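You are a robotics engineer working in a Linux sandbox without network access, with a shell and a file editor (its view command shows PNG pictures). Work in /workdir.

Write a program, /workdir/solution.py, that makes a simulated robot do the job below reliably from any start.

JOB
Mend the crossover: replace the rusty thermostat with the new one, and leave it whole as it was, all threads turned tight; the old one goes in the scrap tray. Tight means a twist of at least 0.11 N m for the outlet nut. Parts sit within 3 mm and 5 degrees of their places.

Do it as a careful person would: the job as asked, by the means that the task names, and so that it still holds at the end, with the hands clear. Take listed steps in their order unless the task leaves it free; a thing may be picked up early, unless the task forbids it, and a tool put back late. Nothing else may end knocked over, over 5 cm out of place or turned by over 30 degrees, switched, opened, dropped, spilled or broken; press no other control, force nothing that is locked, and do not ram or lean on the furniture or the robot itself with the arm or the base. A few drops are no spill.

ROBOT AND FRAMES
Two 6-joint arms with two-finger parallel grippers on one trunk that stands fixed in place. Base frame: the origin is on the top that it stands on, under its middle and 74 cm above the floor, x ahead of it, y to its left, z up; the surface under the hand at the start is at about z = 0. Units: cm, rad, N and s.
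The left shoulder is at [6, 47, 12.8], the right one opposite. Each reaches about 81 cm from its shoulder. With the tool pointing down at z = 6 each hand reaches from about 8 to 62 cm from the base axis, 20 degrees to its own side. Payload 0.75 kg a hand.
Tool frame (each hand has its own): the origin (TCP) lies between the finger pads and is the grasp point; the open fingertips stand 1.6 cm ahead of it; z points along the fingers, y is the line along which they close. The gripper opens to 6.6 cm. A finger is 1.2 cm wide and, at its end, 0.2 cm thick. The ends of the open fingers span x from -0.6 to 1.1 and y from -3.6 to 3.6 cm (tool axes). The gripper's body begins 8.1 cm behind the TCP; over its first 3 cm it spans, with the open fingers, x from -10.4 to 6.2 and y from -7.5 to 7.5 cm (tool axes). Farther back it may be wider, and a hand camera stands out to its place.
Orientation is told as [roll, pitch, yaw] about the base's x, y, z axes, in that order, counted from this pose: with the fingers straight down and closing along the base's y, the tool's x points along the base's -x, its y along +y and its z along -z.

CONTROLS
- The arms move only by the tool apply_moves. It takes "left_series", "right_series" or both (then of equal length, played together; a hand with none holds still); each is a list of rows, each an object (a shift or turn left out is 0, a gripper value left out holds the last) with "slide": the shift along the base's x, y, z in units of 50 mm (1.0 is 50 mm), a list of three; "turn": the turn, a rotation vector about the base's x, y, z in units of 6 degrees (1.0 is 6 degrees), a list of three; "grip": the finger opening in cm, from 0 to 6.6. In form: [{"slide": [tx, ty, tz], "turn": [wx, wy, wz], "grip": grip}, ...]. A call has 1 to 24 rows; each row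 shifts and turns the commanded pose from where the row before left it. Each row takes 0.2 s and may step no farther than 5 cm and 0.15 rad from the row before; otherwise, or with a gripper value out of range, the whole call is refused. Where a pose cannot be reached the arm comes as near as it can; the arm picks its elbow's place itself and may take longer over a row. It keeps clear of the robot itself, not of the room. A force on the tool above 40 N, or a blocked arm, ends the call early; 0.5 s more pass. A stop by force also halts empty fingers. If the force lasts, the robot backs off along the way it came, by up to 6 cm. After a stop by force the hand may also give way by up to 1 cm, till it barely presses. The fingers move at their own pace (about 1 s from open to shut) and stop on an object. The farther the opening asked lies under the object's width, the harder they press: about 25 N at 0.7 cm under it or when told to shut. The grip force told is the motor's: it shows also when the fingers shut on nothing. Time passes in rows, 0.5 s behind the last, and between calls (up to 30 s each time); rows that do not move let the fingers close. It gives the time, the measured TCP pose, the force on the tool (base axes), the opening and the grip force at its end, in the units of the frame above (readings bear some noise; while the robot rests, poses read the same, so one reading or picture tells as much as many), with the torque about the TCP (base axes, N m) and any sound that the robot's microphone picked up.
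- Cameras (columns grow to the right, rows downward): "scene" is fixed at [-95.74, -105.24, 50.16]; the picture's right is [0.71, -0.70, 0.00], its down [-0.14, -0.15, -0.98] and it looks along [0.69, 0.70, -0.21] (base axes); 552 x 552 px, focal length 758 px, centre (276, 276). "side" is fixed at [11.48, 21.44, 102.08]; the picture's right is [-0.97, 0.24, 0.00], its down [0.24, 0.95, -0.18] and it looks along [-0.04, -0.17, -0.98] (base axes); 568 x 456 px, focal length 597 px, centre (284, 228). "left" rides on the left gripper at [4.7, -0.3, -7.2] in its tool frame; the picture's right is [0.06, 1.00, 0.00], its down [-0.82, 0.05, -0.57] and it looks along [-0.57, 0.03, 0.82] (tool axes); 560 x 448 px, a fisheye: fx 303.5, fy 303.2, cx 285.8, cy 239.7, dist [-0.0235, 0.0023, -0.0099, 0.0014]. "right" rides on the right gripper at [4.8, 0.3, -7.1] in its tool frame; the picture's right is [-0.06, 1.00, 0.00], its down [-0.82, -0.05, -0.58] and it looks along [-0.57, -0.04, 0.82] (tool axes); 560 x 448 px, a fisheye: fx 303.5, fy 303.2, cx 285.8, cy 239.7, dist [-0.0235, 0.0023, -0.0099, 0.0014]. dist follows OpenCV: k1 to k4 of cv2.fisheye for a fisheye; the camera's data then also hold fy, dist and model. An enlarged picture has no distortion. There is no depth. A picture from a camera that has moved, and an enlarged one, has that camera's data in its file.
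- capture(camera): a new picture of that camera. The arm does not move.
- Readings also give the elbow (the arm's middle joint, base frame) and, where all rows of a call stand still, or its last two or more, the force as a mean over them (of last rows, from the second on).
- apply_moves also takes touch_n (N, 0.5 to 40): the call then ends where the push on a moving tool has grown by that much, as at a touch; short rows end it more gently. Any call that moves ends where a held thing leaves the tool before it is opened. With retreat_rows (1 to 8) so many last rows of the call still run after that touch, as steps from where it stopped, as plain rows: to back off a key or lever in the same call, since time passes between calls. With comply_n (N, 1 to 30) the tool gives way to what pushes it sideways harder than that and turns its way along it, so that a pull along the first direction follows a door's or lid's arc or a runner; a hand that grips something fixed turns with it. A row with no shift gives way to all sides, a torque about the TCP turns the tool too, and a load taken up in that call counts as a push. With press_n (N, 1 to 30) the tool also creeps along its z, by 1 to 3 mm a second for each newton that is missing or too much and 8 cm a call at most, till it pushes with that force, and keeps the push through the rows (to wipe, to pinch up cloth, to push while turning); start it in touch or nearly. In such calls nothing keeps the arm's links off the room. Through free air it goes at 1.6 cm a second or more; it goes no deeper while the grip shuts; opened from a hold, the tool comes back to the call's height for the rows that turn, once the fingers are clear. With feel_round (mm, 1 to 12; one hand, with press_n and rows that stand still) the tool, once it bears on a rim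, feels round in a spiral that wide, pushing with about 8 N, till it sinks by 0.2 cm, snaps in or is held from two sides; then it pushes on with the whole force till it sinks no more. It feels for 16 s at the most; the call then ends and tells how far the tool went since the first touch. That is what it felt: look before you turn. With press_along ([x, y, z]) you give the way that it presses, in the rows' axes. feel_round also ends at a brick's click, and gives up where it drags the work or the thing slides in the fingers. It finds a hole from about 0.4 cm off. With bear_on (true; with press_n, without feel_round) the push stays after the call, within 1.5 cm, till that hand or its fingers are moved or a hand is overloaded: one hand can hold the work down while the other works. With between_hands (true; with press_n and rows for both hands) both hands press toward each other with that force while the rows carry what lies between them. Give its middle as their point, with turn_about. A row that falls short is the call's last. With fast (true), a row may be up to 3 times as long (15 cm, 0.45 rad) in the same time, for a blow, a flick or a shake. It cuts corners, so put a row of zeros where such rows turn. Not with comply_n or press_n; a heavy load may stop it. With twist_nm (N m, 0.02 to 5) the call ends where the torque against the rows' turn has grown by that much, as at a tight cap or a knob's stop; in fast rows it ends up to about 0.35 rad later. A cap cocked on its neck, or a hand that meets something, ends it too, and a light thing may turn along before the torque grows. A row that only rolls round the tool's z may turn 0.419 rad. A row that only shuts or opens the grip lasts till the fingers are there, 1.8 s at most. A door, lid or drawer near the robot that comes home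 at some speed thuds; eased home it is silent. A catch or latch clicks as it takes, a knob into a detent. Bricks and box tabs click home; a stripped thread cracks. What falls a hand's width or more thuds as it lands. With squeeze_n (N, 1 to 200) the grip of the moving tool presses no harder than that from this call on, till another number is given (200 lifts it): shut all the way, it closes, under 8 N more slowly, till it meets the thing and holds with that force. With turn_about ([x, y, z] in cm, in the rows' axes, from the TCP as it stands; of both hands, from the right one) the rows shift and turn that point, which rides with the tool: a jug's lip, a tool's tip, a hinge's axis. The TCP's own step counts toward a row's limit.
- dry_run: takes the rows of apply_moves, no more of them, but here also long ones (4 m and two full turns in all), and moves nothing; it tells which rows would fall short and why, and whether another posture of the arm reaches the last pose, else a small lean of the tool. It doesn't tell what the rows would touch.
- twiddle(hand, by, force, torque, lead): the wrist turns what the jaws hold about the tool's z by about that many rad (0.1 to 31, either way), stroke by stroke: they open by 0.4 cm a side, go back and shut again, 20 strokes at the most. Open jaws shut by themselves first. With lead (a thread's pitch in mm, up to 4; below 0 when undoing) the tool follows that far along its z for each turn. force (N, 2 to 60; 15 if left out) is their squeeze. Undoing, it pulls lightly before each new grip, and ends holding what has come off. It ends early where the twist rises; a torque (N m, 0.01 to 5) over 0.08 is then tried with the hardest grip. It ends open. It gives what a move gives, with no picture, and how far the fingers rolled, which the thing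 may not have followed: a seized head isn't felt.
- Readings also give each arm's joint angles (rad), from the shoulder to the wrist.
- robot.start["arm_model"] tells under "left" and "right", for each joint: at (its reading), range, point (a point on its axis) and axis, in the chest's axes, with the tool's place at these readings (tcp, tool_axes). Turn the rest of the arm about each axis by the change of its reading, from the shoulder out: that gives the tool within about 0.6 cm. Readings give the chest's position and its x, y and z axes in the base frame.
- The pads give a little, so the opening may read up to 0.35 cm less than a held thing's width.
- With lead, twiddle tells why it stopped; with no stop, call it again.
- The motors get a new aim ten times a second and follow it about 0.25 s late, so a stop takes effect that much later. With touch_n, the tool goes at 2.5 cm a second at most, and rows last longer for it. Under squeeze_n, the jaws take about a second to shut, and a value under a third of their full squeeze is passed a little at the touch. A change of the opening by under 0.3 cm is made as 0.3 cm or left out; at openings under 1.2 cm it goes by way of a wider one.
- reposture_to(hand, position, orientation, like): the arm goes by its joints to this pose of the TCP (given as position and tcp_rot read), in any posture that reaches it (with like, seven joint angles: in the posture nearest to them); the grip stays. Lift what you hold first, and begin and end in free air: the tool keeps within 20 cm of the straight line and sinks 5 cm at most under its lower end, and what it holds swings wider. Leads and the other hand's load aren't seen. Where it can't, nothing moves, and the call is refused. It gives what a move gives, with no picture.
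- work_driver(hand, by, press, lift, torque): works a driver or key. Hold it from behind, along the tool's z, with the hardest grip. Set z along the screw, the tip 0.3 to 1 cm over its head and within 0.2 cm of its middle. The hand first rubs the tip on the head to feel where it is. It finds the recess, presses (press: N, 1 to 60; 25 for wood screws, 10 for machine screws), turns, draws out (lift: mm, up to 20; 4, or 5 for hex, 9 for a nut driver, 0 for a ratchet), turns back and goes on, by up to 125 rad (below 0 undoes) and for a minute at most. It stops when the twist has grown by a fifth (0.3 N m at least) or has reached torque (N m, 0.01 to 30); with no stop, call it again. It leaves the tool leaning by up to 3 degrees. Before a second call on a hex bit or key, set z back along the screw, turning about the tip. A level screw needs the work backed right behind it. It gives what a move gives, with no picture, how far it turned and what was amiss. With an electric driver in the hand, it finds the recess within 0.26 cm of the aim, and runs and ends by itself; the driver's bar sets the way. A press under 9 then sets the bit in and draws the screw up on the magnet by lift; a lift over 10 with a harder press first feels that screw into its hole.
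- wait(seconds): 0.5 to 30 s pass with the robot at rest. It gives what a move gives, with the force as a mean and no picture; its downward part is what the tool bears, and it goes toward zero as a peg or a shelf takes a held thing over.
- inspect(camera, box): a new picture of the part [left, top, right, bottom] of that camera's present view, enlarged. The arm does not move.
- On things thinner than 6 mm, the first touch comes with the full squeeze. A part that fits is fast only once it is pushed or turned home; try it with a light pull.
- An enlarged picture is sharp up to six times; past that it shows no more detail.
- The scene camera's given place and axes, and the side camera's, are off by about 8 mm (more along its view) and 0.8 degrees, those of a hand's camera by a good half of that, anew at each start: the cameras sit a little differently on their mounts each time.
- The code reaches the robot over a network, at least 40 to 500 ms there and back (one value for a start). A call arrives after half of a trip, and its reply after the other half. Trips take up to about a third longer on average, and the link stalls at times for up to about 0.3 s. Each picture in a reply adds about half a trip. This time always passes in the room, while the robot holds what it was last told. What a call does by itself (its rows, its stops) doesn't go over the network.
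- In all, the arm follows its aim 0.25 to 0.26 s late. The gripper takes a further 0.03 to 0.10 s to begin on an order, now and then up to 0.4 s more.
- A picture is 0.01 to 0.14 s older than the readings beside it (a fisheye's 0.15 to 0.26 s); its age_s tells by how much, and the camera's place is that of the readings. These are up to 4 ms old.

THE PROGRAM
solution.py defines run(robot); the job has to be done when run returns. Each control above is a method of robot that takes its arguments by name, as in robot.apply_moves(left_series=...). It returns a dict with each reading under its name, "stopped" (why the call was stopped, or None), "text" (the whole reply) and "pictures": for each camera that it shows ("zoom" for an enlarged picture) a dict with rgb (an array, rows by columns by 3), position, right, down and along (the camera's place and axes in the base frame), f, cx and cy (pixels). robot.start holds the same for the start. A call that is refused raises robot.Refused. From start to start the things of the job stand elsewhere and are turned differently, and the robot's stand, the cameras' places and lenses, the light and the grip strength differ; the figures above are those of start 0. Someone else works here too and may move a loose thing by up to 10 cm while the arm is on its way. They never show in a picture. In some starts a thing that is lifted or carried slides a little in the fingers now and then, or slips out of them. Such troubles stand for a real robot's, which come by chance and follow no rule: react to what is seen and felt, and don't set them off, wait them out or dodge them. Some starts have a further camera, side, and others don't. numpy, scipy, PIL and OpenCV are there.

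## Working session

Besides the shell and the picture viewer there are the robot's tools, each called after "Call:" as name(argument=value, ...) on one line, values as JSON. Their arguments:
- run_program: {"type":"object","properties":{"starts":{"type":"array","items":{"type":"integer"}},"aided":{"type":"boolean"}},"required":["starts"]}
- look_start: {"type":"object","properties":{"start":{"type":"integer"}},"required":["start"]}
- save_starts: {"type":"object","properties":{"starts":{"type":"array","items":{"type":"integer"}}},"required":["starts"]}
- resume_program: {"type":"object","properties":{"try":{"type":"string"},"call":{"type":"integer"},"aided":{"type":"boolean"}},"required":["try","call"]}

Start 0 reads:
t: 0.0
left_position: [32.95, 13.07, 24.95]
left_tcp_rot: [0.014, 0.009, 0.0]
left_contact_force: [0.2, 1.6, 0.1]
left_ft_torque: [-0.02, 0.01, -0.04]
left_grip_width: 6.6
left_grasp_force: 0.1
left_joint angles: [0.901, 0.283, 0.0, 1.122, 0.0, 1.754, 0.899]
left_elbow: [14.81, 36.0, 40.0]
right_position: [33.19, -12.44, 24.91]
right_tcp_rot: [-0.012, 0.01, 0.0]
right_contact_force: [0.8, 0.1, 0.4]
right_ft_torque: [0.06, 0.02, 0.0]
right_grip_width: 6.6
right_grasp_force: 0.0
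right_joint angles: [0.904, 0.307, 0.0, 1.086, 0.0, 1.765, 0.904]
right_elbow: [15.1, -35.41, 39.58]
chest position: [0.0, 0.0, 12.8]
chest axes: [[1.0, -0.0001, 0.0], [0.0001, 1.0, 0.0], [0.0, 0.0, 1.0]]
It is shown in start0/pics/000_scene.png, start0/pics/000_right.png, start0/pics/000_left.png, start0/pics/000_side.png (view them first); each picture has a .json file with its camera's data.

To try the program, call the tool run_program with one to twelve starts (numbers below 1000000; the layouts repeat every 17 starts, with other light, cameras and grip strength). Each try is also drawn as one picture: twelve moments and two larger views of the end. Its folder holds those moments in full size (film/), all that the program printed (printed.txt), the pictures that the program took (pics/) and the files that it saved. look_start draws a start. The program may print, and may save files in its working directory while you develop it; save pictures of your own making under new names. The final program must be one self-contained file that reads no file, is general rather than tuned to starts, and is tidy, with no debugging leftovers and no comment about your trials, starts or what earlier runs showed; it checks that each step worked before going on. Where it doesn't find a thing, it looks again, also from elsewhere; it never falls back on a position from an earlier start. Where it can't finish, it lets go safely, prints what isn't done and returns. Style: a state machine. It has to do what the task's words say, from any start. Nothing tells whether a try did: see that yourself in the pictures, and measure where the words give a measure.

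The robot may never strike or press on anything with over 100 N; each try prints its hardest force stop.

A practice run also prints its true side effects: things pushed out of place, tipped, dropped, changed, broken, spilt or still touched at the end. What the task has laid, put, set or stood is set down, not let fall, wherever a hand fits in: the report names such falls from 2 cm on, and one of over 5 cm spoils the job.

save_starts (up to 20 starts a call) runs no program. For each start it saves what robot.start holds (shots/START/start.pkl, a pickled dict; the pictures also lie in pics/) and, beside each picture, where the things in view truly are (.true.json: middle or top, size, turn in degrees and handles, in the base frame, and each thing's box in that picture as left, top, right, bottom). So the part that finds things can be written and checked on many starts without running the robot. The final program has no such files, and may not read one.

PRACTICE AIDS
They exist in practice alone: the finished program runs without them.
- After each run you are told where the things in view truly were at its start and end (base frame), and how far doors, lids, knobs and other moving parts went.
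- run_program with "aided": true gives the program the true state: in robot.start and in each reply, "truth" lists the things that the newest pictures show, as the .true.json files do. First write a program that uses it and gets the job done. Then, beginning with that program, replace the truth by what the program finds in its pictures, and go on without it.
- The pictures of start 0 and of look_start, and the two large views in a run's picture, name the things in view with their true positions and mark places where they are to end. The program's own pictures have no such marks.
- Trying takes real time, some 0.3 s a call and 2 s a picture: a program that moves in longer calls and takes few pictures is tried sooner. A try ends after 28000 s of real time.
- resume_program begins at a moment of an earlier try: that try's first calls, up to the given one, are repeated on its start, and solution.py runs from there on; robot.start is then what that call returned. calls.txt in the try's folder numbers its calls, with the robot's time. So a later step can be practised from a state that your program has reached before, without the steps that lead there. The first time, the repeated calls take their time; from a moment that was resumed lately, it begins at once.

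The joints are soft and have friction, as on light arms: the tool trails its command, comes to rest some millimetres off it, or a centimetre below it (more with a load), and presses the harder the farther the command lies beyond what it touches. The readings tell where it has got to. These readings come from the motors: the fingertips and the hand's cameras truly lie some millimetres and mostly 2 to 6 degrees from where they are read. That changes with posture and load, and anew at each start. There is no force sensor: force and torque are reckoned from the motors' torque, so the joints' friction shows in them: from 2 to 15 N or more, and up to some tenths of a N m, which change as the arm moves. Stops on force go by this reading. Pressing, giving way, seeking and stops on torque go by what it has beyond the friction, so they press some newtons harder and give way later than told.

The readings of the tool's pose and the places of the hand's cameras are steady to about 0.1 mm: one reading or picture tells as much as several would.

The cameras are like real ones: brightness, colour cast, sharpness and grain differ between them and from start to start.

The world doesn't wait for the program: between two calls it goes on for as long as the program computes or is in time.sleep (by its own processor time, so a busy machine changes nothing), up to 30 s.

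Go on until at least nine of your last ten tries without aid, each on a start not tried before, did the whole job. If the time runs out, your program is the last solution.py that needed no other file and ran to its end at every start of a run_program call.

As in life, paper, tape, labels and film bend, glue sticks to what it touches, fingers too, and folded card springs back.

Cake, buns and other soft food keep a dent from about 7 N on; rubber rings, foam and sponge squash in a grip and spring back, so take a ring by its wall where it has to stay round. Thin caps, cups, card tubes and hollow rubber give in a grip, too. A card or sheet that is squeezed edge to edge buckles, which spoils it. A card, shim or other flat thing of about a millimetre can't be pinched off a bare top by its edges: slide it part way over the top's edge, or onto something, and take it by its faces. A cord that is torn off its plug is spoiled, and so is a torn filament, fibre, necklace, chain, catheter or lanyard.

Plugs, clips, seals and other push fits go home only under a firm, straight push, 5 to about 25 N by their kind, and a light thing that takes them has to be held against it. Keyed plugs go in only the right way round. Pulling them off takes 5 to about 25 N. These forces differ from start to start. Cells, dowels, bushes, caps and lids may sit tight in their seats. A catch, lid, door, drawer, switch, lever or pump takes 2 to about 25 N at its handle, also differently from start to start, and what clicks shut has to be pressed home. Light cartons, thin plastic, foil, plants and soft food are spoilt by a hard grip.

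```bash
cd /workdir; ls -laR . | head -50; for f in start0/pics/*.json; do echo $f; cat $f; echo; done; nproc; free -g; python3 -V
```

```text
.:
total 16
drwxr-xr-x  4 agent agent 4096 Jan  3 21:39 .
drwxr-xr-x 22 root  root  4096 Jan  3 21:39 ..
drwxr-xr-x  2 agent agent 4096 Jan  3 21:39 pics
drwxr-xr-x  3 agent agent 4096 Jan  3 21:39 start0

./pics:
total 8
drwxr-xr-x 2 agent agent 4096 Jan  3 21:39 .
drwxr-xr-x 4 agent agent 4096 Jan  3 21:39 ..

./start0:
total 12
drwxr-xr-x 3 agent agent 4096 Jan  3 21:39 .
drwxr-xr-x 4 agent agent 4096 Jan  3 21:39 ..
drwxr-xr-x 2 agent agent 4096 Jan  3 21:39 pics

./start0/pics:
total 1544
drwxr-xr-x 2 agent agent   4096 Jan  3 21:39 .
drwxr-xr-x 3 agent agent   4096 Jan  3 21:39 ..
-rw-r--r-- 1 agent agent    269 Jan  1  1970 000_left.json
-rw-r--r-- 1 agent agent 372673 Jan  1  1970 000_left.png
-rw-r--r-- 1 agent agent    274 Jan  1  1970 000_right.json
-rw-r--r-- 1 agent agent 370833 Jan  1  1970 000_right.png
-rw-r--r-- 1 agent agent    198 Jan  1  1970 000_scene.json
-rw-r--r-- 1 agent agent 438460 Jan  1  1970 000_scene.png
-rw-r--r-- 1 agent agent    196 Jan  1  1970 000_side.json
-rw-r--r-- 1 agent agent 367689 Jan  1  1970 000_side.png
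start0/pics/000_left.json
{"position": [28.27, 12.77, 32.15], "right": [-0.059, 0.9982, 0.014], "down": [0.8223, 0.0406, 0.5677], "along": [0.5661, 0.045, -0.8231], "f": 303.5, "cx": 285.8, "cy": 239.7, "fy": 303.2, "dist": [-0.0235, 0.0023, -0.0099, 0.0014], "model": "fisheye", "age_s": 0.168}
start0/pics/000_right.json
{"position": [28.54, -12.01, 32.13], "right": [0.0596, 0.9981, -0.0136], "down": [0.8225, -0.0414, 0.5672], "along": [0.5656, -0.045, -0.8235], "f": 303.5, "cx": 285.8, "cy": 239.7, "fy": 303.2, "dist": [-0.0235, 0.0023, -0.0099, 0.0014], "model": "fisheye", "age_s": 0.207}
start0/pics/000_scene.json
{"position": [-95.74, -105.24, 50.16], "right": [0.7108, -0.7033, 0.0], "down": [-0.1444, -0.1459, -0.9787], "along": [0.6884, 0.6957, -0.2053], "f": 758.3, "cx": 276.0, "cy": 276.0, "age_s": 0.102}
start0/pics/000_side.json
{"position": [11.48, 21.44, 102.08], "right": [-0.9701, 0.2428, 0.0], "down": [0.2389, 0.9548, -0.1766], "along": [-0.0429, -0.1713, -0.9843], "f": 596.6, "cx": 284.0, "cy": 228.0, "age_s": 0.079}
2
               total        used        free      shared  buff/cache   available
Mem:               3           0           3           0           0           3
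Swap:              0           0           0
Python 3.13.15
```

View /workdir/start0/pics/000_scene.png

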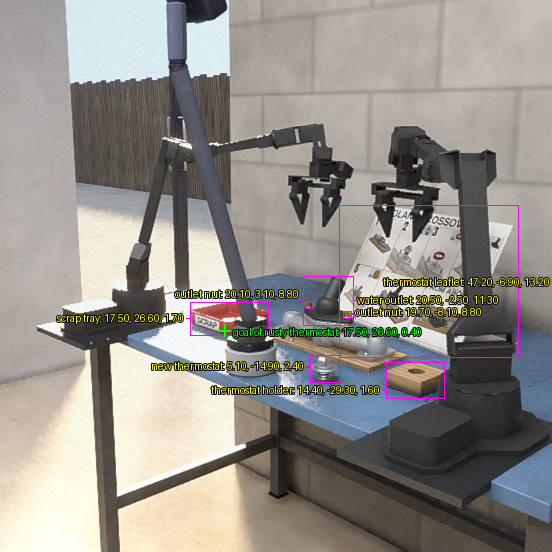

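View /workdir/start0/pics/000_right.png

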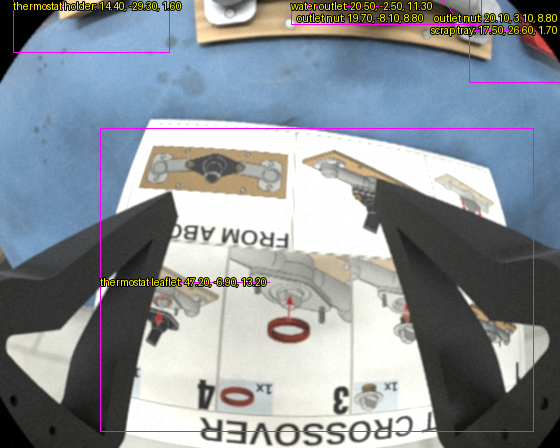

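View /workdir/start0/pics/000_left.png

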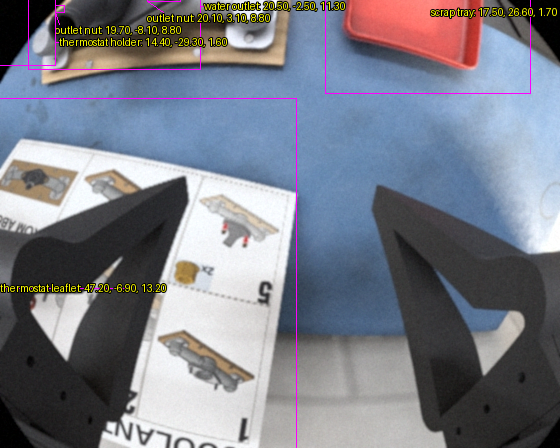

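View /workdir/start0/pics/000_side.png

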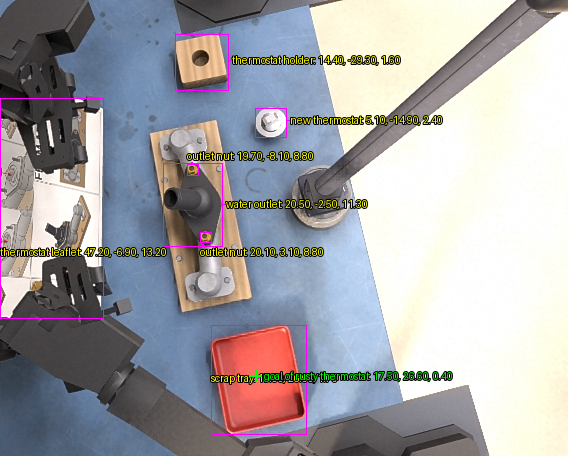

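Call:
save_starts(starts=[0,1,2,3,4,5,6,7,8,9,10,11,12,13,14,15,16])

```text
shots/0: start.pkl, pics/000_scene.true.json, pics/000_right.true.json, pics/000_left.true.json, pics/000_side.true.json
shots/1: start.pkl, pics/000_scene.true.json, pics/000_right.true.json, pics/000_left.true.json, pics/000_side.true.json
shots/2: start.pkl, pics/000_scene.true.json, pics/000_right.true.json, pics/000_left.true.json, pics/000_side.true.json
shots/3: start.pkl, pics/000_scene.true.json, pics/000_right.true.json, pics/000_left.true.json, pics/000_side.true.json
shots/4: start.pkl, pics/000_scene.true.json, pics/000_right.true.json, pics/000_left.true.json, pics/000_side.true.json
shots/5: start.pkl, pics/000_scene.true.json, pics/000_right.true.json, pics/000_left.true.json, pics/000_side.true.json
shots/6: start.pkl, pics/000_scene.true.json, pics/000_right.true.json, pics/000_left.true.json, pics/000_side.true.json
shots/7: start.pkl, pics/000_scene.true.json, pics/000_right.true.json, pics/000_left.true.json, pics/000_side.true.json
shots/8: start.pkl, pics/000_scene.true.json, pics/000_right.true.json, pics/000_left.true.json, pics/000_side.true.json
shots/9: start.pkl, pics/000_scene.true.json, pics/000_right.true.json, pics/000_left.true.json, pics/000_side.true.json
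shots/10: start.pkl, pics/000_scene.true.json, pics/000_right.true.json, pics/000_left.true.json, pics/000_side.true.json
shots/11: start.pkl, pics/000_scene.true.json, pics/000_right.true.json, pics/000_left.true.json, pics/000_side.true.json
shots/12: start.pkl, pics/000_scene.true.json, pics/000_right.true.json, pics/000_left.true.json, pics/000_side.true.json
shots/13: start.pkl, pics/000_scene.true.json, pics/000_right.true.json, pics/000_left.true.json, pics/000_side.true.json
shots/14: start.pkl, pics/000_scene.true.json, pics/000_right.true.json, pics/000_left.true.json, pics/000_side.true.json
shots/15: start.pkl, pics/000_scene.true.json, pics/000_right.true.json, pics/000_left.true.json, pics/000_side.true.json
shots/16: start.pkl, pics/000_scene.true.json, pics/000_right.true.json, pics/000_left.true.json, pics/000_side.true.json
```

```bash
cd /workdir; ls shots/0 shots/0/pics; cat shots/0/pics/000_side.true.json; echo; cat shots/0/pics/000_scene.true.json; python3 -c "
import pickle
s=pickle.load(open('shots/0/start.pkl','rb'))
for k,v in s.items():
    if k=='pictures':
        for c,p in v.items(): print(c,{a:(b if a!='rgb' else b.shape) for a,b in p.items()})
    else: print(k,v)
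"; pip list 2>/dev/null
```

```text
shots/0:
pics
start.pkl

shots/0/pics:
000_left.json
000_left.png
000_left.true.json
000_right.json
000_right.png
000_right.true.json
000_scene.json
000_scene.png
000_scene.true.json
000_side.json
000_side.png
000_side.true.json
{"time_s": 0.0, "things": [{"name": "new thermostat", "centre": [5.1, -14.9, 2.4], "size": [5.4, 5.4, 4.8], "yaw": 15.0, "tilt": 0, "foot_top_z": [0.0, 4.8], "box": [255, 108, 286, 137]}, {"name": "water outlet", "centre": [20.5, -2.5, 11.3], "size": [13.6, 8.1, 8.7], "yaw": -92.0, "tilt": 0, "foot_top_z": [7.0, 15.7], "box": [163, 163, 222, 246]}, {"name": "outlet nut", "centre": [20.1, 3.1, 8.8], "size": [1.6, 1.6, 1.1], "yaw": -92.0, "tilt": 0, "foot_top_z": [8.3, 9.4], "box": [200, 232, 211, 242]}, {"name": "outlet nut", "centre": [19.7, -8.1, 8.8], "size": [1.6, 1.6, 1.1], "yaw": -92.0, "tilt": 0, "foot_top_z": [8.3, 9.4], "box": [187, 164, 198, 175]}, {"name": "scrap", "top": [17.5, 26.6, 0.4], "size": [14.4, 12.4], "yaw": -92.0}, {"name": "thermostat leaflet", "centre": [47.2, -6.9, 13.2], "size": [42.0, 19.3, 26.5], "yaw": -102.0, "tilt": 0, "foot_top_z": [0.0, 26.5], "box": [0, 98, 103, 318]}, {"name": "scrap tray", "centre": [17.5, 26.6, 1.7], "size": [15.0, 13.0, 3.4], "yaw": -92.0, "tilt": 0, "foot_top_z": [0.0, 3.4], "box": [211, 325, 306, 434]}, {"name": "thermostat holder", "centre": [14.4, -29.3, 1.6], "size": [8.0, 8.0, 3.2], "yaw": -92.0, "tilt": 0, "foot_top_z": [0.0, 3.2], "box": [175, 34, 228, 90]}]}
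{"time_s": 0.0, "things": [{"name": "new thermostat", "centre": [5.1, -14.9, 2.4], "size": [5.4, 5.4, 4.8], "yaw": 15.0, "tilt": 0, "foot_top_z": [0.0, 4.8], "box": [310, 355, 339, 382]}, {"name": "water outlet", "centre": [20.5, -2.5, 11.3], "size": [13.6, 8.1, 8.7], "yaw": -92.0, "tilt": 0, "foot_top_z": [7.0, 15.7], "box": [303, 276, 353, 325]}, {"name": "outlet nut", "centre": [20.1, 3.1, 8.8], "size": [1.6, 1.6, 1.1], "yaw": -92.0, "tilt": 0, "foot_top_z": [8.3, 9.4], "box": [305, 301, 313, 308]}, {"name": "outlet nut", "centre": [19.7, -8.1, 8.8], "size": [1.6, 1.6, 1.1], "yaw": -92.0, "tilt": 0, "foot_top_z": [8.3, 9.4], "box": [343, 311, 351, 318]}, {"name": "scrap", "top": [17.5, 26.6, 0.4], "size": [14.4, 12.4], "yaw": -92.0}, {"name": "thermostat leaflet", "centre": [47.2, -6.9, 13.2], "size": [42.0, 19.3, 26.5], "yaw": -102.0, "tilt": 0, "foot_top_z": [0.0, 26.5], "box": [339, 205, 518, 357]}, {"name": "scrap tray", "centre": [17.5, 26.6, 1.7], "size": [15.0, 13.0, 3.4], "yaw": -92.0, "tilt": 0, "foot_top_z": [0.0, 3.4], "box": [190, 302, 268, 335]}, {"name": "thermostat holder", "centre": [14.4, -29.3, 1.6], "size": [8.0, 8.0, 3.2], "yaw": -92.0, "tilt": 0, "foot_top_z": [0.0, 3.2], "box": [386, 362, 444, 398]}]}stopped None
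text t: 0.0
left_position: [32.95, 13.07, 24.95]
left_tcp_rot: [0.014, 0.009, 0.0]
left_contact_force: [0.2, 1.6, 0.1]
left_ft_torque: [-0.02, 0.01, -0.04]
left_grip_width: 6.6
left_grasp_force: 0.1
left_joint angles: [0.901, 0.283, 0.0, 1.122, 0.0, 1.754, 0.899]
left_elbow: [14.81, 36.0, 40.0]
right_position: [33.19, -12.44, 24.91]
right_tcp_rot: [-0.012, 0.01, 0.0]
right_contact_force: [0.8, 0.1, 0.4]
right_ft_torque: [0.06, 0.02, 0.0]
right_grip_width: 6.6
right_grasp_force: 0.0
right_joint angles: [0.904, 0.307, 0.0, 1.086, 0.0, 1.765, 0.904]
right_elbow: [15.1, -35.41, 39.58]
chest position: [0.0, 0.0, 12.8]
chest axes: [[1.0, -0.0001, 0.0], [0.0001, 1.0, 0.0], [0.0, 0.0, 1.0]]
t 0.0
left_position [32.95, 13.07, 24.95]
left_tcp_rot [0.014, 0.009, 0.0]
left_contact_force [0.2, 1.6, 0.1]
left_ft_torque [-0.02, 0.01, -0.04]
left_grip_width 6.6
left_grasp_force 0.1
left_joint angles [0.901, 0.283, 0.0, 1.122, 0.0, 1.754, 0.899]
left_elbow [14.81, 36.0, 40.0]
right_position [33.19, -12.44, 24.91]
right_tcp_rot [-0.012, 0.01, 0.0]
right_contact_force [0.8, 0.1, 0.4]
right_ft_torque [0.06, 0.02, 0.0]
right_grip_width 6.6
right_grasp_force 0.0
right_joint angles [0.904, 0.307, 0.0, 1.086, 0.0, 1.765, 0.904]
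right_elbow [15.1, -35.41, 39.58]
chest position [0.0, 0.0, 12.8]
chest axes [[1.0, -0.0001, 0.0], [0.0001, 1.0, 0.0], [0.0, 0.0, 1.0]]
scene {'position': array([ -95.74, -105.24,   50.16]), 'right': array([ 0.7108, -0.7033,  0.    ]), 'down': array([-0.1444, -0.1459, -0.9787]), 'along': array([ 0.6884,  0.6957, -0.2053]), 'f': 758.3, 'cx': 276.0, 'cy': 276.0, 'age_s': 0.102, 'rgb': (552, 552, 3)}
right {'position': array([ 28.54, -12.01,  32.13]), 'right': array([ 0.0596,  0.9981, -0.0136]), 'down': array([ 0.8225, -0.0414,  0.5672]), 'along': array([ 0.5656, -0.045 , -0.8235]), 'f': 303.5, 'cx': 285.8, 'cy': 239.7, 'fy': 303.2, 'dist': array([-0.0235,  0.0023, -0.0099,  0.0014]), 'model': 'fisheye', 'age_s': 0.207, 'rgb': (448, 560, 3)}
left {'position': array([28.27, 12.77, 32.15]), 'right': array([-0.059 ,  0.9982,  0.014 ]), 'down': array([0.8223, 0.0406, 0.5677]), 'along': array([ 0.5661,  0.045 , -0.8231]), 'f': 303.5, 'cx': 285.8, 'cy': 239.7, 'fy': 303.2, 'dist': array([-0.0235,  0.0023, -0.0099,  0.0014]), 'model': 'fisheye', 'age_s': 0.168, 'rgb': (448, 560, 3)}
side {'position': array([ 11.48,  21.44, 102.08]), 'right': array([-0.9701,  0.2428,  0.    ]), 'down': array([ 0.2389,  0.9548, -0.1766]), 'along': array([-0.0429, -0.1713, -0.9843]), 'f': 596.6, 'cx': 284.0, 'cy': 228.0, 'age_s': 0.079, 'rgb': (456, 568, 3)}
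arm_model {'left': {'at': [0.89989, 0.28205, 0.00017, 1.12277, -0.00035, 1.75371, 0.89832], 'range': [[-3.05433, 3.05433], [-1.81514, 1.22173], [0.0, 0.0], [0.03491, 3.10669], [-3.05433, 3.05433], [-1.8326, 2.19911], [-3.05433, 3.05433]], 'point': [[6.0, 47.0, -4.8], [6.0, 47.0, 0.0], [6.0, 47.0, 0.0], [14.75, 35.98, 27.16], [27.01, 20.53, 30.47], [33.14, 12.81, 32.12], [33.04, 12.95, 21.65]], 'axis': [[0.0, 0.0, -1.0], [0.7832, 0.6217, 0.0], [0.0, 0.0, 0.0], [0.7832, 0.6217, 0.0], [-0.6132, 0.7725, -0.1653], [0.7832, 0.6218, 0.0004], [0.0101, -0.0134, 0.9999]], 'slides': [False, False, False, False, False, False, False], 'tcp': [32.95, 13.07, 12.15], 'tool_axes': [[-1.0, 0.0007, 0.0093], [0.0008, 0.9999, 0.0134], [-0.0093, 0.0134, -0.9999]]}, 'right': {'at': [0.9046, 0.30805, 0.0, 1.08542, 0.00017, 1.76488, 0.90356], 'range': [[-3.05433, 3.05433], [-1.81514, 1.22173], [0.0, 0.0], [0.03491, 3.10669], [-3.05433, 3.05433], [-1.8326, 2.19911], [-3.05433, 3.05433]], 'point': [[6.0, -47.0, -4.8], [6.0, -47.0, 0.0], [6.0, -47.0, 0.0], [15.13, -35.39, 26.79], [27.3, -19.91, 30.31], [33.38, -12.17, 32.08], [33.27, -12.31, 21.61]], 'axis': [[0.0, 0.0, 1.0], [-0.7862, 0.618, 0.0], [0.0, 0.0, 0.0], [-0.7862, 0.618, 0.0], [0.6083, 0.7738, 0.1764], [-0.7862, 0.618, 0.0002], [-0.0105, -0.013, -0.9999]], 'slides': [False, False, False, False, False, False, False], 'tcp': [33.18, -12.43, 12.11], 'tool_axes': [[-1.0, -0.0002, 0.0097], [-0.0004, 0.9999, -0.013], [-0.0097, -0.013, -0.9999]]}}
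```

```bash
cd /workdir; python3 -c "
import json,glob,pickle
import numpy as np
for s in range(17):
    d={}
    for f in sorted(glob.glob(f'shots/{s}/pics/*.true.json')):
        for t in json.load(open(f))['things']:
            d[(t['name'],tuple(t.get('centre',t.get('top'))))]=t
    st=pickle.load(open(f'shots/{s}/start.pkl','rb'))
    print('--',s, st['left_position'], st['right_position'], st['chest position'], st['arm_model']['left']['point'][0],st['arm_model']['right']['point'][0])
    for c in ('scene','side'):
        p=st['pictures'].get(c)
        if p: print('   ',c,p['position'],p['along'],p['f'],p['rgb'].shape)
    for k,t in sorted(d.items()):
        print('  ',k,t['size'],t['yaw'],t.get('tilt'),t.get('foot_top_z'))
"
python3 -c "
import cv2,scipy,numpy,PIL; print(cv2.__version__,scipy.__version__,numpy.__version__)
import importlib
for m in ['torch','sklearn','matplotlib','numba','jax','mujoco','skimage']:
    try: importlib.import_module(m); print(m,'ok')
    except Exception as e: print(m,'no')
"; which gcc g++ cc clang
```

```text
-- 0 [32.95, 13.07, 24.95] [33.19, -12.44, 24.91] [0.0, 0.0, 12.8] [6.0, 47.0, -4.8] [6.0, -47.0, -4.8]
    scene [ -95.74 -105.24   50.16] [ 0.6884  0.6957 -0.2053] 758.3 (552, 552, 3)
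    side [ 11.48  21.44 102.08] [-0.0429 -0.1713 -0.9843] 596.6 (456, 568, 3)
   ('new thermostat', (5.1, -14.9, 2.4)) [5.4, 5.4, 4.8] 15.0 0 [0.0, 4.8]
   ('outlet nut', (19.7, -8.1, 8.8)) [1.6, 1.6, 1.1] -92.0 0 [8.3, 9.4]
   ('outlet nut', (20.1, 3.1, 8.8)) [1.6, 1.6, 1.1] -92.0 0 [8.3, 9.4]
   ('scrap', (17.5, 26.6, 0.4)) [14.4, 12.4] -92.0 None None
   ('scrap tray', (17.5, 26.6, 1.7)) [15.0, 13.0, 3.4] -92.0 0 [0.0, 3.4]
   ('thermostat holder', (14.4, -29.3, 1.6)) [8.0, 8.0, 3.2] -92.0 0 [0.0, 3.2]
   ('thermostat leaflet', (47.2, -6.9, 13.2)) [42.0, 19.3, 26.5] -102.0 0 [0.0, 26.5]
   ('water outlet', (20.5, -2.5, 11.3)) [13.6, 8.1, 8.7] -92.0 0 [7.0, 15.7]
-- 1 [34.57, 7.87, 24.13] [35.9, -26.02, 24.42] [-0.0, -0.0, 12.8] [6.0, 47.0, -4.8] [6.0, -47.0, -4.8]
    scene [-32.15  66.02  44.86] [ 0.5078 -0.7788 -0.3683] 705.6 (552, 552, 3)
    side [-13.11   6.9  100.56] [ 0.2502 -0.1211 -0.9606] 465.0 (456, 568, 3)
   ('new thermostat', (25.1, -34.3, 1.6)) [5.4, 5.4, 4.8] 67.0 0 [-0.8, 4.0]
   ('outlet nut', (15.1, -10.2, 8.1)) [1.6, 1.6, 1.1] -92.0 0 [7.5, 8.6]
   ('outlet nut', (15.4, 1.0, 8.1)) [1.6, 1.6, 1.1] -92.0 0 [7.5, 8.6]
   ('scrap', (12.6, 24.5, -0.4)) [14.4, 12.4] -92.0 None None
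   ('scrap tray', (12.6, 24.5, 0.9)) [15.0, 13.0, 3.4] -92.0 0 [-0.8, 2.6]
   ('thermostat holder', (10.0, -31.4, 0.8)) [8.0, 8.0, 3.2] -92.0 0 [-0.8, 2.4]
   ('thermostat leaflet', (36.1, -4.0, 12.5)) [42.0, 19.3, 26.5] -91.0 0 [-0.8, 25.8]
   ('water outlet', (15.8, -4.6, 10.6)) [13.6, 8.1, 8.7] -92.0 0 [6.2, 14.9]
-- 2 [33.27, 12.25, 25.01] [33.9, -10.06, 25.0] [-0.01, -0.01, 12.8] [6.0, 47.0, -4.8] [6.0, -47.0, -4.8]
    scene [-49.65  56.77  40.09] [ 0.7061 -0.6499 -0.2813] 649.7 (552, 552, 3)
    side [ -3.1   -4.13 103.03] [ 0.1526  0.0681 -0.9859] 586.2 (456, 568, 3)
   ('new thermostat', (18.8, -18.9, 2.4)) [5.4, 5.4, 4.8] 95.0 0 [0.0, 4.8]
   ('outlet nut', (19.4, 5.0, 8.8)) [1.6, 1.6, 1.1] -88.0 0 [8.3, 9.4]
   ('outlet nut', (19.9, -6.2, 8.8)) [1.6, 1.6, 1.1] -88.0 0 [8.3, 9.4]
   ('scrap', (15.1, 28.3, 0.4)) [14.4, 12.4] -88.0 None None
   ('scrap tray', (15.1, 28.3, 1.7)) [15.0, 13.0, 3.4] -88.0 0 [0.0, 3.4]
   ('thermostat holder', (16.2, -27.7, 1.6)) [8.0, 8.0, 3.2] -88.0 0 [0.0, 3.2]
   ('thermostat leaflet', (47.6, -6.6, 13.2)) [42.0, 19.3, 26.5] -75.0 0 [0.0, 26.5]
   ('water outlet', (20.2, -0.5, 11.3)) [13.6, 8.1, 8.7] -88.0 0 [7.0, 15.7]
-- 3 [33.41, 11.95, 24.28] [33.36, -25.24, 27.15] [0.01, -0.0, 12.78] [6.0, 47.0, -4.8] [6.0, -47.0, -4.8]
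    scene [ -88.09 -109.99   48.46] [ 0.6425  0.7405 -0.1968] 758.3 (552, 552, 3)
    side [-2.6  23.41 95.38] [ 0.1586 -0.2436 -0.9568] 403.1 (456, 568, 3)
   ('new thermostat', (21.1, -22.0, 1.6)) [5.4, 5.4, 4.8] 154.0 0 [-0.8, 4.0]
   ('outlet nut', (16.1, -9.5, 8.1)) [1.6, 1.6, 1.1] -94.0 0 [7.5, 8.6]
   ('outlet nut', (16.9, 1.7, 8.1)) [1.6, 1.6, 1.1] -94.0 0 [7.5, 8.6]
   ('scrap', (15.1, 25.3, -0.4)) [14.4, 12.4] -94.0 None None
   ('scrap tray', (15.1, 25.3, 0.9)) [15.0, 13.0, 3.4] -94.0 0 [-0.8, 2.6]
   ('thermostat holder', (10.1, -30.5, 0.8)) [8.0, 8.0, 3.2] -94.0 0 [-0.8, 2.4]
   ('thermostat leaflet', (45.3, -5.4, 12.5)) [42.0, 19.3, 26.5] -101.0 0 [-0.8, 25.8]
   ('water outlet', (17.1, -3.9, 10.6)) [13.6, 8.1, 8.7] -94.0 0 [6.2, 14.9]
-- 4 [30.91, 17.37, 26.92] [33.42, -11.78, 26.87] [0.01, 0.0, 12.78] [6.0, 47.0, -4.8] [6.0, -47.0, -4.8]
    scene [-48.82  52.17  50.16] [ 0.6861 -0.568  -0.4546] 581.2 (552, 552, 3)
    side [-6.24 -1.28 98.39] [ 0.1973  0.0667 -0.9781] 572.4 (456, 568, 3)
   ('new thermostat', (17.9, -17.6, 1.6)) [5.4, 5.4, 4.8] -25.0 0 [-0.8, 4.0]
   ('outlet nut', (14.7, 5.7, 8.0)) [1.6, 1.6, 1.1] -76.0 0 [7.5, 8.6]
   ('outlet nut', (17.3, -5.2, 8.0)) [1.6, 1.6, 1.1] -76.0 0 [7.5, 8.6]
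   ('scrap', (5.8, 27.6, -0.4)) [14.4, 12.4] -76.0 None None
   ('scrap tray', (5.8, 27.6, 0.9)) [15.0, 13.0, 3.4] -76.0 0 [-0.8, 2.6]
   ('thermostat holder', (17.9, -27.0, 0.8)) [8.0, 8.0, 3.2] -76.0 0 [-0.8, 2.4]
   ('thermostat leaflet', (43.0, 17.8, 12.4)) [42.0, 19.3, 26.5] -69.0 0 [-0.8, 25.7]
   ('water outlet', (16.5, 0.4, 10.5)) [13.6, 8.1, 8.7] -76.0 0 [6.2, 14.8]
-- 5 [34.52, 8.25, 24.04] [33.7, -24.8, 24.22] [0.01, -0.01, 12.81] [6.0, 47.0, -4.8] [6.0, -47.0, -4.8]
    scene [-36.   -57.86  33.84] [ 0.6557  0.7222 -0.2202] 538.2 (552, 552, 3)
    side [-4.79 24.53 94.45] [ 0.1697 -0.269  -0.9481] 428.5 (456, 568, 3)
   ('new thermostat', (13.9, -21.6, 1.5)) [5.4, 5.4, 4.8] -154.0 0 [-0.9, 3.9]
   ('outlet nut', (19.4, -10.2, 7.9)) [1.6, 1.6, 1.1] -97.0 0 [7.4, 8.5]
   ('outlet nut', (20.8, 0.9, 7.9)) [1.6, 1.6, 1.1] -97.0 0 [7.4, 8.5]
   ('scrap', (20.2, 24.6, -0.5)) [14.4, 12.4] -97.0 None None
   ('scrap tray', (20.2, 24.6, 0.8)) [15.0, 13.0, 3.4] -97.0 0 [-0.9, 2.5]
   ('thermostat holder', (12.3, -30.9, 0.7)) [8.0, 8.0, 3.2] -97.0 0 [-0.9, 2.3]
   ('thermostat leaflet', (40.3, -17.1, 12.3)) [42.0, 19.3, 26.5] -107.0 0 [-0.9, 25.6]
   ('water outlet', (20.7, -4.7, 10.4)) [13.6, 8.1, 8.7] -97.0 0 [6.1, 14.8]
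-- 6 [34.87, 23.25, 24.34] [35.12, -4.91, 24.19] [-0.01, 0.01, 12.81] [6.0, 47.0, -4.8] [6.0, -47.0, -4.8]
    scene [106.15 120.53  70.  ] [-0.569  -0.745  -0.3482] 758.3 (552, 552, 3)
    side [38.99 17.57 99.1 ] [-0.1982 -0.161  -0.9668] 501.8 (456, 568, 3)
   ('new thermostat', (20.0, 23.8, 1.7)) [5.4, 5.4, 4.8] -155.0 0 [-0.7, 4.1]
   ('outlet nut', (12.8, -1.2, 8.1)) [1.6, 1.6, 1.1] 85.0 0 [7.6, 8.7]
   ('outlet nut', (13.7, 10.0, 8.1)) [1.6, 1.6, 1.1] 85.0 0 [7.6, 8.7]
   ('scrap', (14.3, -24.8, -0.3)) [14.4, 12.4] 85.0 None None
   ('scrap tray', (14.3, -24.8, 1.0)) [15.0, 13.0, 3.4] 85.0 0 [-0.7, 2.7]
   ('thermostat holder', (20.0, 30.9, 0.9)) [8.0, 8.0, 3.2] 85.0 0 [-0.7, 2.5]
   ('water outlet', (12.7, 4.5, 10.6)) [13.6, 8.1, 8.7] 85.0 0 [6.3, 14.9]
-- 7 [28.73, 4.33, 27.13] [32.94, -25.8, 28.85] [-0.0, -0.0, 12.8] [6.0, 47.0, -4.8] [6.0, -47.0, -4.8]
    scene [-24.69 -64.83  35.04] [ 0.5011  0.8396 -0.2096] 584.8 (552, 552, 3)
    side [-4.13 -1.95 97.16] [ 0.2033  0.0596 -0.9773] 501.3 (456, 568, 3)
   ('new thermostat', (27.7, -18.8, 1.6)) [5.4, 5.4, 4.8] 71.0 60 [-2.8, 5.9]
   ('outlet nut', (16.9, -10.8, 8.2)) [1.6, 1.6, 1.1] -95.0 0 [7.6, 8.7]
   ('outlet nut', (17.8, 0.3, 8.2)) [1.6, 1.6, 1.1] -95.0 0 [7.6, 8.7]
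   ('scrap', (16.3, 24.0, -0.3)) [14.4, 12.4] -95.0 None None
   ('scrap tray', (16.3, 24.0, 1.0)) [15.0, 13.0, 3.4] -95.0 0 [-0.7, 2.7]
   ('thermostat holder', (10.7, -31.8, 0.9)) [8.0, 8.0, 3.2] -95.0 0 [-0.7, 2.5]
   ('thermostat leaflet', (45.0, -9.4, 12.6)) [42.0, 19.3, 26.5] -104.0 0 [-0.7, 25.9]
   ('water outlet', (17.9, -5.3, 10.7)) [13.6, 8.1, 8.7] -95.0 0 [6.3, 15.0]
-- 8 [33.93, 10.18, 24.39] [31.29, -16.64, 28.61] [0.01, -0.01, 12.81] [6.0, 47.0, -4.8] [6.0, -47.0, -4.8]
    scene [-23.74 -65.57  32.9 ] [ 0.4333  0.8764 -0.2102] 537.0 (552, 552, 3)
    side [ 3.73  2.53 98.75] [ 0.0714  0.0057 -0.9974] 521.6 (456, 568, 3)
   ('new thermostat', (17.3, -20.3, 1.8)) [5.4, 5.4, 4.8] 155.0 0 [-0.6, 4.2]
   ('outlet nut', (15.2, 4.0, 8.3)) [1.6, 1.6, 1.1] -79.0 0 [7.7, 8.8]
   ('outlet nut', (17.4, -7.0, 8.3)) [1.6, 1.6, 1.1] -79.0 0 [7.7, 8.8]
   ('scrap', (7.1, 26.2, -0.2)) [14.4, 12.4] -79.0 None None
   ('scrap tray', (7.1, 26.2, 1.1)) [15.0, 13.0, 3.4] -79.0 0 [-0.6, 2.8]
   ('thermostat holder', (17.3, -28.8, 1.0)) [8.0, 8.0, 3.2] -79.0 0 [-0.6, 2.6]
   ('thermostat leaflet', (44.0, 15.4, 12.7)) [42.0, 19.3, 26.5] -83.0 0 [-0.6, 25.9]
   ('water outlet', (16.9, -1.4, 10.8)) [13.6, 8.1, 8.7] -79.0 0 [6.4, 15.1]
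-- 9 [29.88, 29.34, 28.49] [30.01, -46.97, 32.6] [-0.0, 0.01, 12.8] [6.0, 47.0, -4.8] [6.0, -47.0, -4.8]
    scene [ 87.32 -67.9   34.14] [-0.7018  0.6848 -0.1963] 493.9 (552, 552, 3)
    side [ 32.61  -0.37 113.01] [-0.0853  0.0893 -0.9923] 451.6 (456, 568, 3)
   ('new thermostat', (20.8, 36.2, 2.2)) [5.4, 5.4, 4.8] -159.0 0 [-0.2, 4.6]
   ('outlet nut', (8.5, 8.7, 8.7)) [1.6, 1.6, 1.1] 98.0 0 [8.1, 9.2]
   ('outlet nut', (10.1, -2.3, 8.7)) [1.6, 1.6, 1.1] 98.0 0 [8.1, 9.2]
   ('scrap', (16.7, -25.1, 0.2)) [14.4, 12.4] 98.0 None None
   ('scrap tray', (16.7, -25.1, 1.5)) [15.0, 13.0, 3.4] 98.0 0 [-0.2, 3.2]
   ('thermostat holder', (10.1, 30.6, 1.4)) [8.0, 8.0, 3.2] 98.0 0 [-0.2, 3.0]
   ('water outlet', (8.7, 3.1, 11.2)) [13.6, 8.1, 8.7] 98.0 0 [6.8, 15.5]
-- 10 [27.31, 9.87, 29.38] [33.64, -11.07, 24.48] [-0.0, -0.01, 12.8] [6.0, 47.0, -4.8] [6.0, -47.0, -4.8]
    scene [-76.86  71.71  44.53] [ 0.7549 -0.609  -0.2433] 758.3 (552, 552, 3)
    side [-5.09 -9.13 97.54] [ 0.1821  0.1182 -0.9761] 560.5 (456, 568, 3)
   ('new thermostat', (25.6, -23.3, 1.8)) [5.4, 5.4, 4.8] -132.0 0 [-0.6, 4.2]
   ('outlet nut', (19.0, 4.9, 8.3)) [1.6, 1.6, 1.1] -86.0 0 [7.7, 8.8]
   ('outlet nut', (19.7, -6.2, 8.3)) [1.6, 1.6, 1.1] -86.0 0 [7.7, 8.8]
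   ('scrap', (14.0, 28.1, -0.2)) [14.4, 12.4] -86.0 None None
   ('scrap tray', (14.0, 28.1, 1.1)) [15.0, 13.0, 3.4] -86.0 0 [-0.6, 2.8]
   ('thermostat holder', (16.6, -27.9, 1.0)) [8.0, 8.0, 3.2] -86.0 0 [-0.6, 2.6]
   ('thermostat leaflet', (45.4, -1.9, 12.7)) [42.0, 19.3, 26.5] -77.0 0 [-0.6, 26.0]
   ('water outlet', (19.9, -0.6, 10.8)) [13.6, 8.1, 8.7] -86.0 0 [6.4, 15.1]
-- 11 [32.62, 13.89, 24.29] [32.09, -14.98, 24.33] [-0.0, -0.01, 12.79] [6.0, 47.0, -4.8] [6.0, -47.0, -4.8]
    scene [-22.51 -67.35  44.17] [ 0.4321  0.8447 -0.3159] 594.7 (552, 552, 3)
    side [-8.93 -1.44 98.26] [ 0.2367  0.0139 -0.9715] 604.2 (456, 568, 3)
   ('new thermostat', (26.4, -23.5, 1.7)) [5.4, 5.4, 4.8] 15.0 0 [-0.7, 4.1]
   ('outlet nut', (17.3, 3.4, 8.1)) [1.6, 1.6, 1.1] -84.0 0 [7.6, 8.7]
   ('outlet nut', (18.4, -7.8, 8.1)) [1.6, 1.6, 1.1] -84.0 0 [7.6, 8.7]
   ('scrap', (11.6, 26.3, -0.3)) [14.4, 12.4] -84.0 None None
   ('scrap tray', (11.6, 26.3, 1.0)) [15.0, 13.0, 3.4] -84.0 0 [-0.7, 2.7]
   ('thermostat holder', (16.0, -29.5, 0.9)) [8.0, 8.0, 3.2] -84.0 0 [-0.7, 2.5]
   ('thermostat leaflet', (40.6, 3.5, 12.5)) [42.0, 19.3, 26.5] -78.0 0 [-0.7, 25.8]
   ('water outlet', (18.5, -2.1, 10.6)) [13.6, 8.1, 8.7] -84.0 0 [6.3, 14.9]
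-- 12 [27.78, 8.58, 28.94] [31.35, -16.53, 24.91] [0.01, 0.01, 12.81] [6.0, 47.0, -4.8] [6.0, -47.0, -4.8]
    scene [-45.25  51.82  38.2 ] [ 0.7167 -0.6353 -0.2877] 595.2 (552, 552, 3)
    side [-25.86 -20.34 129.57] [ 0.3328  0.1396 -0.9326] 626.4 (456, 568, 3)
   ('new thermostat', (25.1, -28.7, 2.2)) [5.4, 5.4, 4.8] 50.0 0 [-0.2, 4.6]
   ('outlet nut', (19.1, -9.4, 8.7)) [1.6, 1.6, 1.1] -94.0 0 [8.1, 9.2]
   ('outlet nut', (19.9, 1.8, 8.7)) [1.6, 1.6, 1.1] -94.0 0 [8.1, 9.2]
   ('scrap', (18.1, 25.4, 0.2)) [14.4, 12.4] -94.0 None None
   ('scrap tray', (18.1, 25.4, 1.5)) [15.0, 13.0, 3.4] -94.0 0 [-0.2, 3.2]
   ('thermostat holder', (13.1, -30.4, 1.4)) [8.0, 8.0, 3.2] -94.0 0 [-0.2, 3.0]
   ('thermostat leaflet', (46.2, 1.4, 13.1)) [42.0, 19.3, 26.5] -75.0 0 [-0.2, 26.4]
   ('water outlet', (20.1, -3.9, 11.2)) [13.6, 8.1, 8.7] -94.0 0 [6.8, 15.5]
-- 13 [32.83, 13.36, 27.99] [33.52, -11.5, 24.88] [-0.0, -0.0, 12.79] [6.0, 47.0, -4.8] [6.0, -47.0, -4.8]
    scene [-55.22 -51.59  37.03] [ 0.7404  0.6352 -0.2199] 539.7 (552, 552, 3)
    side [-14.97  14.83 100.88] [ 0.2387 -0.146  -0.96  ] 468.2 (456, 568, 3)
   ('new thermostat', (3.5, -11.5, 2.3)) [5.4, 5.4, 4.8] -92.0 0 [-0.1, 4.7]
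   ('outlet nut', (15.9, 2.8, 8.8)) [1.6, 1.6, 1.1] -84.0 0 [8.2, 9.3]
   ('outlet nut', (17.1, -8.3, 8.8)) [1.6, 1.6, 1.1] -84.0 0 [8.2, 9.3]
   ('scrap', (10.1, 25.7, 0.3)) [14.4, 12.4] -84.0 None None
   ('scrap tray', (10.1, 25.7, 1.6)) [15.0, 13.0, 3.4] -84.0 0 [-0.1, 3.3]
   ('thermostat holder', (14.7, -30.1, 1.5)) [8.0, 8.0, 3.2] -84.0 0 [-0.1, 3.1]
   ('thermostat leaflet', (44.3, -9.5, 13.2)) [42.0, 19.3, 26.5] -96.0 0 [-0.1, 26.5]
   ('water outlet', (17.1, -2.7, 11.3)) [13.6, 8.1, 8.7] -84.0 0 [6.9, 15.6]
-- 14 [33.94, 24.55, 24.96] [30.03, -47.01, 32.59] [0.01, -0.01, 12.8] [6.0, 47.0, -4.8] [6.0, -47.0, -4.8]
    scene [ 61.01 102.11  43.8 ] [-0.336  -0.9106 -0.2405] 758.3 (552, 552, 3)
    side [ 54.7  -19.77  98.97] [-0.3907  0.1039 -0.9146] 473.4 (456, 568, 3)
   ('new thermostat', (30.1, 19.2, 2.2)) [5.4, 5.4, 4.8] -130.0 0 [-0.2, 4.6]
   ('outlet nut', (16.5, 2.8, 8.7)) [1.6, 1.6, 1.1] 83.0 0 [8.1, 9.2]
   ('outlet nut', (17.8, 13.9, 8.7)) [1.6, 1.6, 1.1] 83.0 0 [8.1, 9.2]
   ('scrap', (17.2, -20.8, 0.2)) [14.4, 12.4] 83.0 None None
   ('scrap tray', (17.2, -20.8, 1.5)) [15.0, 13.0, 3.4] 83.0 0 [-0.2, 3.2]
   ('thermostat holder', (24.7, 34.7, 1.4)) [8.0, 8.0, 3.2] 83.0 0 [-0.2, 3.0]
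   ('water outlet', (16.6, 8.4, 11.1)) [13.6, 8.1, 8.7] 83.0 0 [6.8, 15.5]
-- 15 [34.92, 6.29, 24.52] [31.09, -17.08, 24.64] [-0.0, 0.0, 12.8] [6.0, 47.0, -4.8] [6.0, -47.0, -4.8]
    scene [-49.71  56.85  32.08] [ 0.7167 -0.6634 -0.2151] 736.7 (552, 552, 3)
    side [ 26.18  10.38 101.34] [-0.222  -0.1406 -0.9649] 626.4 (456, 568, 3)
   ('new thermostat', (25.2, -21.7, 2.0)) [5.4, 5.4, 4.8] -10.0 0 [-0.4, 4.4]
   ('outlet nut', (16.6, 1.8, 8.4)) [1.6, 1.6, 1.1] -86.0 0 [7.9, 9.0]
   ('outlet nut', (17.4, -9.4, 8.4)) [1.6, 1.6, 1.1] -86.0 0 [7.9, 9.0]
   ('scrap', (11.4, 24.9, 0.0)) [14.4, 12.4] -86.0 None None
   ('scrap tray', (11.4, 24.9, 1.3)) [15.0, 13.0, 3.4] -86.0 0 [-0.4, 3.0]
   ('thermostat holder', (14.4, -31.1, 1.2)) [8.0, 8.0, 3.2] -86.0 0 [-0.4, 2.8]
   ('thermostat leaflet', (45.2, -5.2, 12.8)) [42.0, 19.3, 26.5] -78.0 0 [-0.4, 26.1]
   ('water outlet', (17.6, -3.8, 10.9)) [13.6, 8.1, 8.7] -86.0 0 [6.6, 15.2]
-- 16 [33.59, 11.55, 26.57] [31.74, -15.87, 27.89] [0.01, 0.01, 12.8] [6.0, 47.0, -4.8] [6.0, -47.0, -4.8]
    scene [ 49.92 -75.26  50.64] [-0.3282  0.814  -0.4793] 628.7 (552, 552, 3)
    side [ 43.17 -12.61 100.53] [-0.1872  0.1915 -0.9635] 416.4 (456, 568, 3)
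   ('new thermostat', (18.0, 27.7, 1.3)) [5.4, 5.4, 4.8] -87.0 60 [-3.0, 5.7]
   ('outlet nut', (12.2, 5.0, 7.9)) [1.6, 1.6, 1.1] 99.0 0 [7.4, 8.5]
   ('outlet nut', (14.0, -6.0, 7.9)) [1.6, 1.6, 1.1] 99.0 0 [7.4, 8.5]
   ('scrap', (21.1, -28.6, -0.5)) [14.4, 12.4] 99.0 None None
   ('scrap tray', (21.1, -28.6, 0.8)) [15.0, 13.0, 3.4] 99.0 0 [-0.9, 2.5]
   ('thermostat holder', (22.4, 20.5, 0.7)) [8.0, 8.0, 3.2] 136.0 0 [-0.9, 2.3]
   ('water outlet', (12.5, -0.6, 10.4)) [13.6, 8.1, 8.7] 99.0 0 [6.1, 14.8]
4.12.0 1.16.1 2.3.5
torch no
sklearn no
matplotlib no
numba no
jax no
mujoco ok
skimage nowhich: no gcc in (/usr/local/sbin:/usr/local/bin:/usr/sbin:/usr/bin:/sbin:/bin)
which: no g++ in (/usr/local/sbin:/usr/local/bin:/usr/sbin:/usr/bin:/sbin:/bin)
which: no cc in (/usr/local/sbin:/usr/local/bin:/usr/sbin:/usr/bin:/sbin:/bin)
which: no clang in (/usr/local/sbin:/usr/local/bin:/usr/sbin:/usr/bin:/sbin:/bin)
```

```bash
cd /workdir; mkdir -p v; python3 -c "
import cv2,numpy as np,pickle
for cam in ('scene','side'):
    ims=[]
    for s in range(17):
        st=pickle.load(open(f'shots/{s}/start.pkl','rb'))
        im=st['pictures'][cam]['rgb'][:,:,::-1]
        k=480/max(im.shape[:2]); im=cv2.resize(im,None,fx=k,fy=k,interpolation=cv2.INTER_AREA)
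        c=np.zeros((480,480,3),np.uint8); c[:im.shape[0],:im.shape[1]]=im
        cv2.putText(c,str(s),(5,25),0,1,(0,0,255),2)
        ims.append(c)
    ims.append(ims[0]*0)
    for j in range(2):
        a=ims[j*9:j*9+9]
        cv2.imwrite(f'v/{cam}{j}.png',np.vstack([np.hstack(a[i*3:i*3+3]) for i in range(3)]))
"
```

```text
(no output)
```

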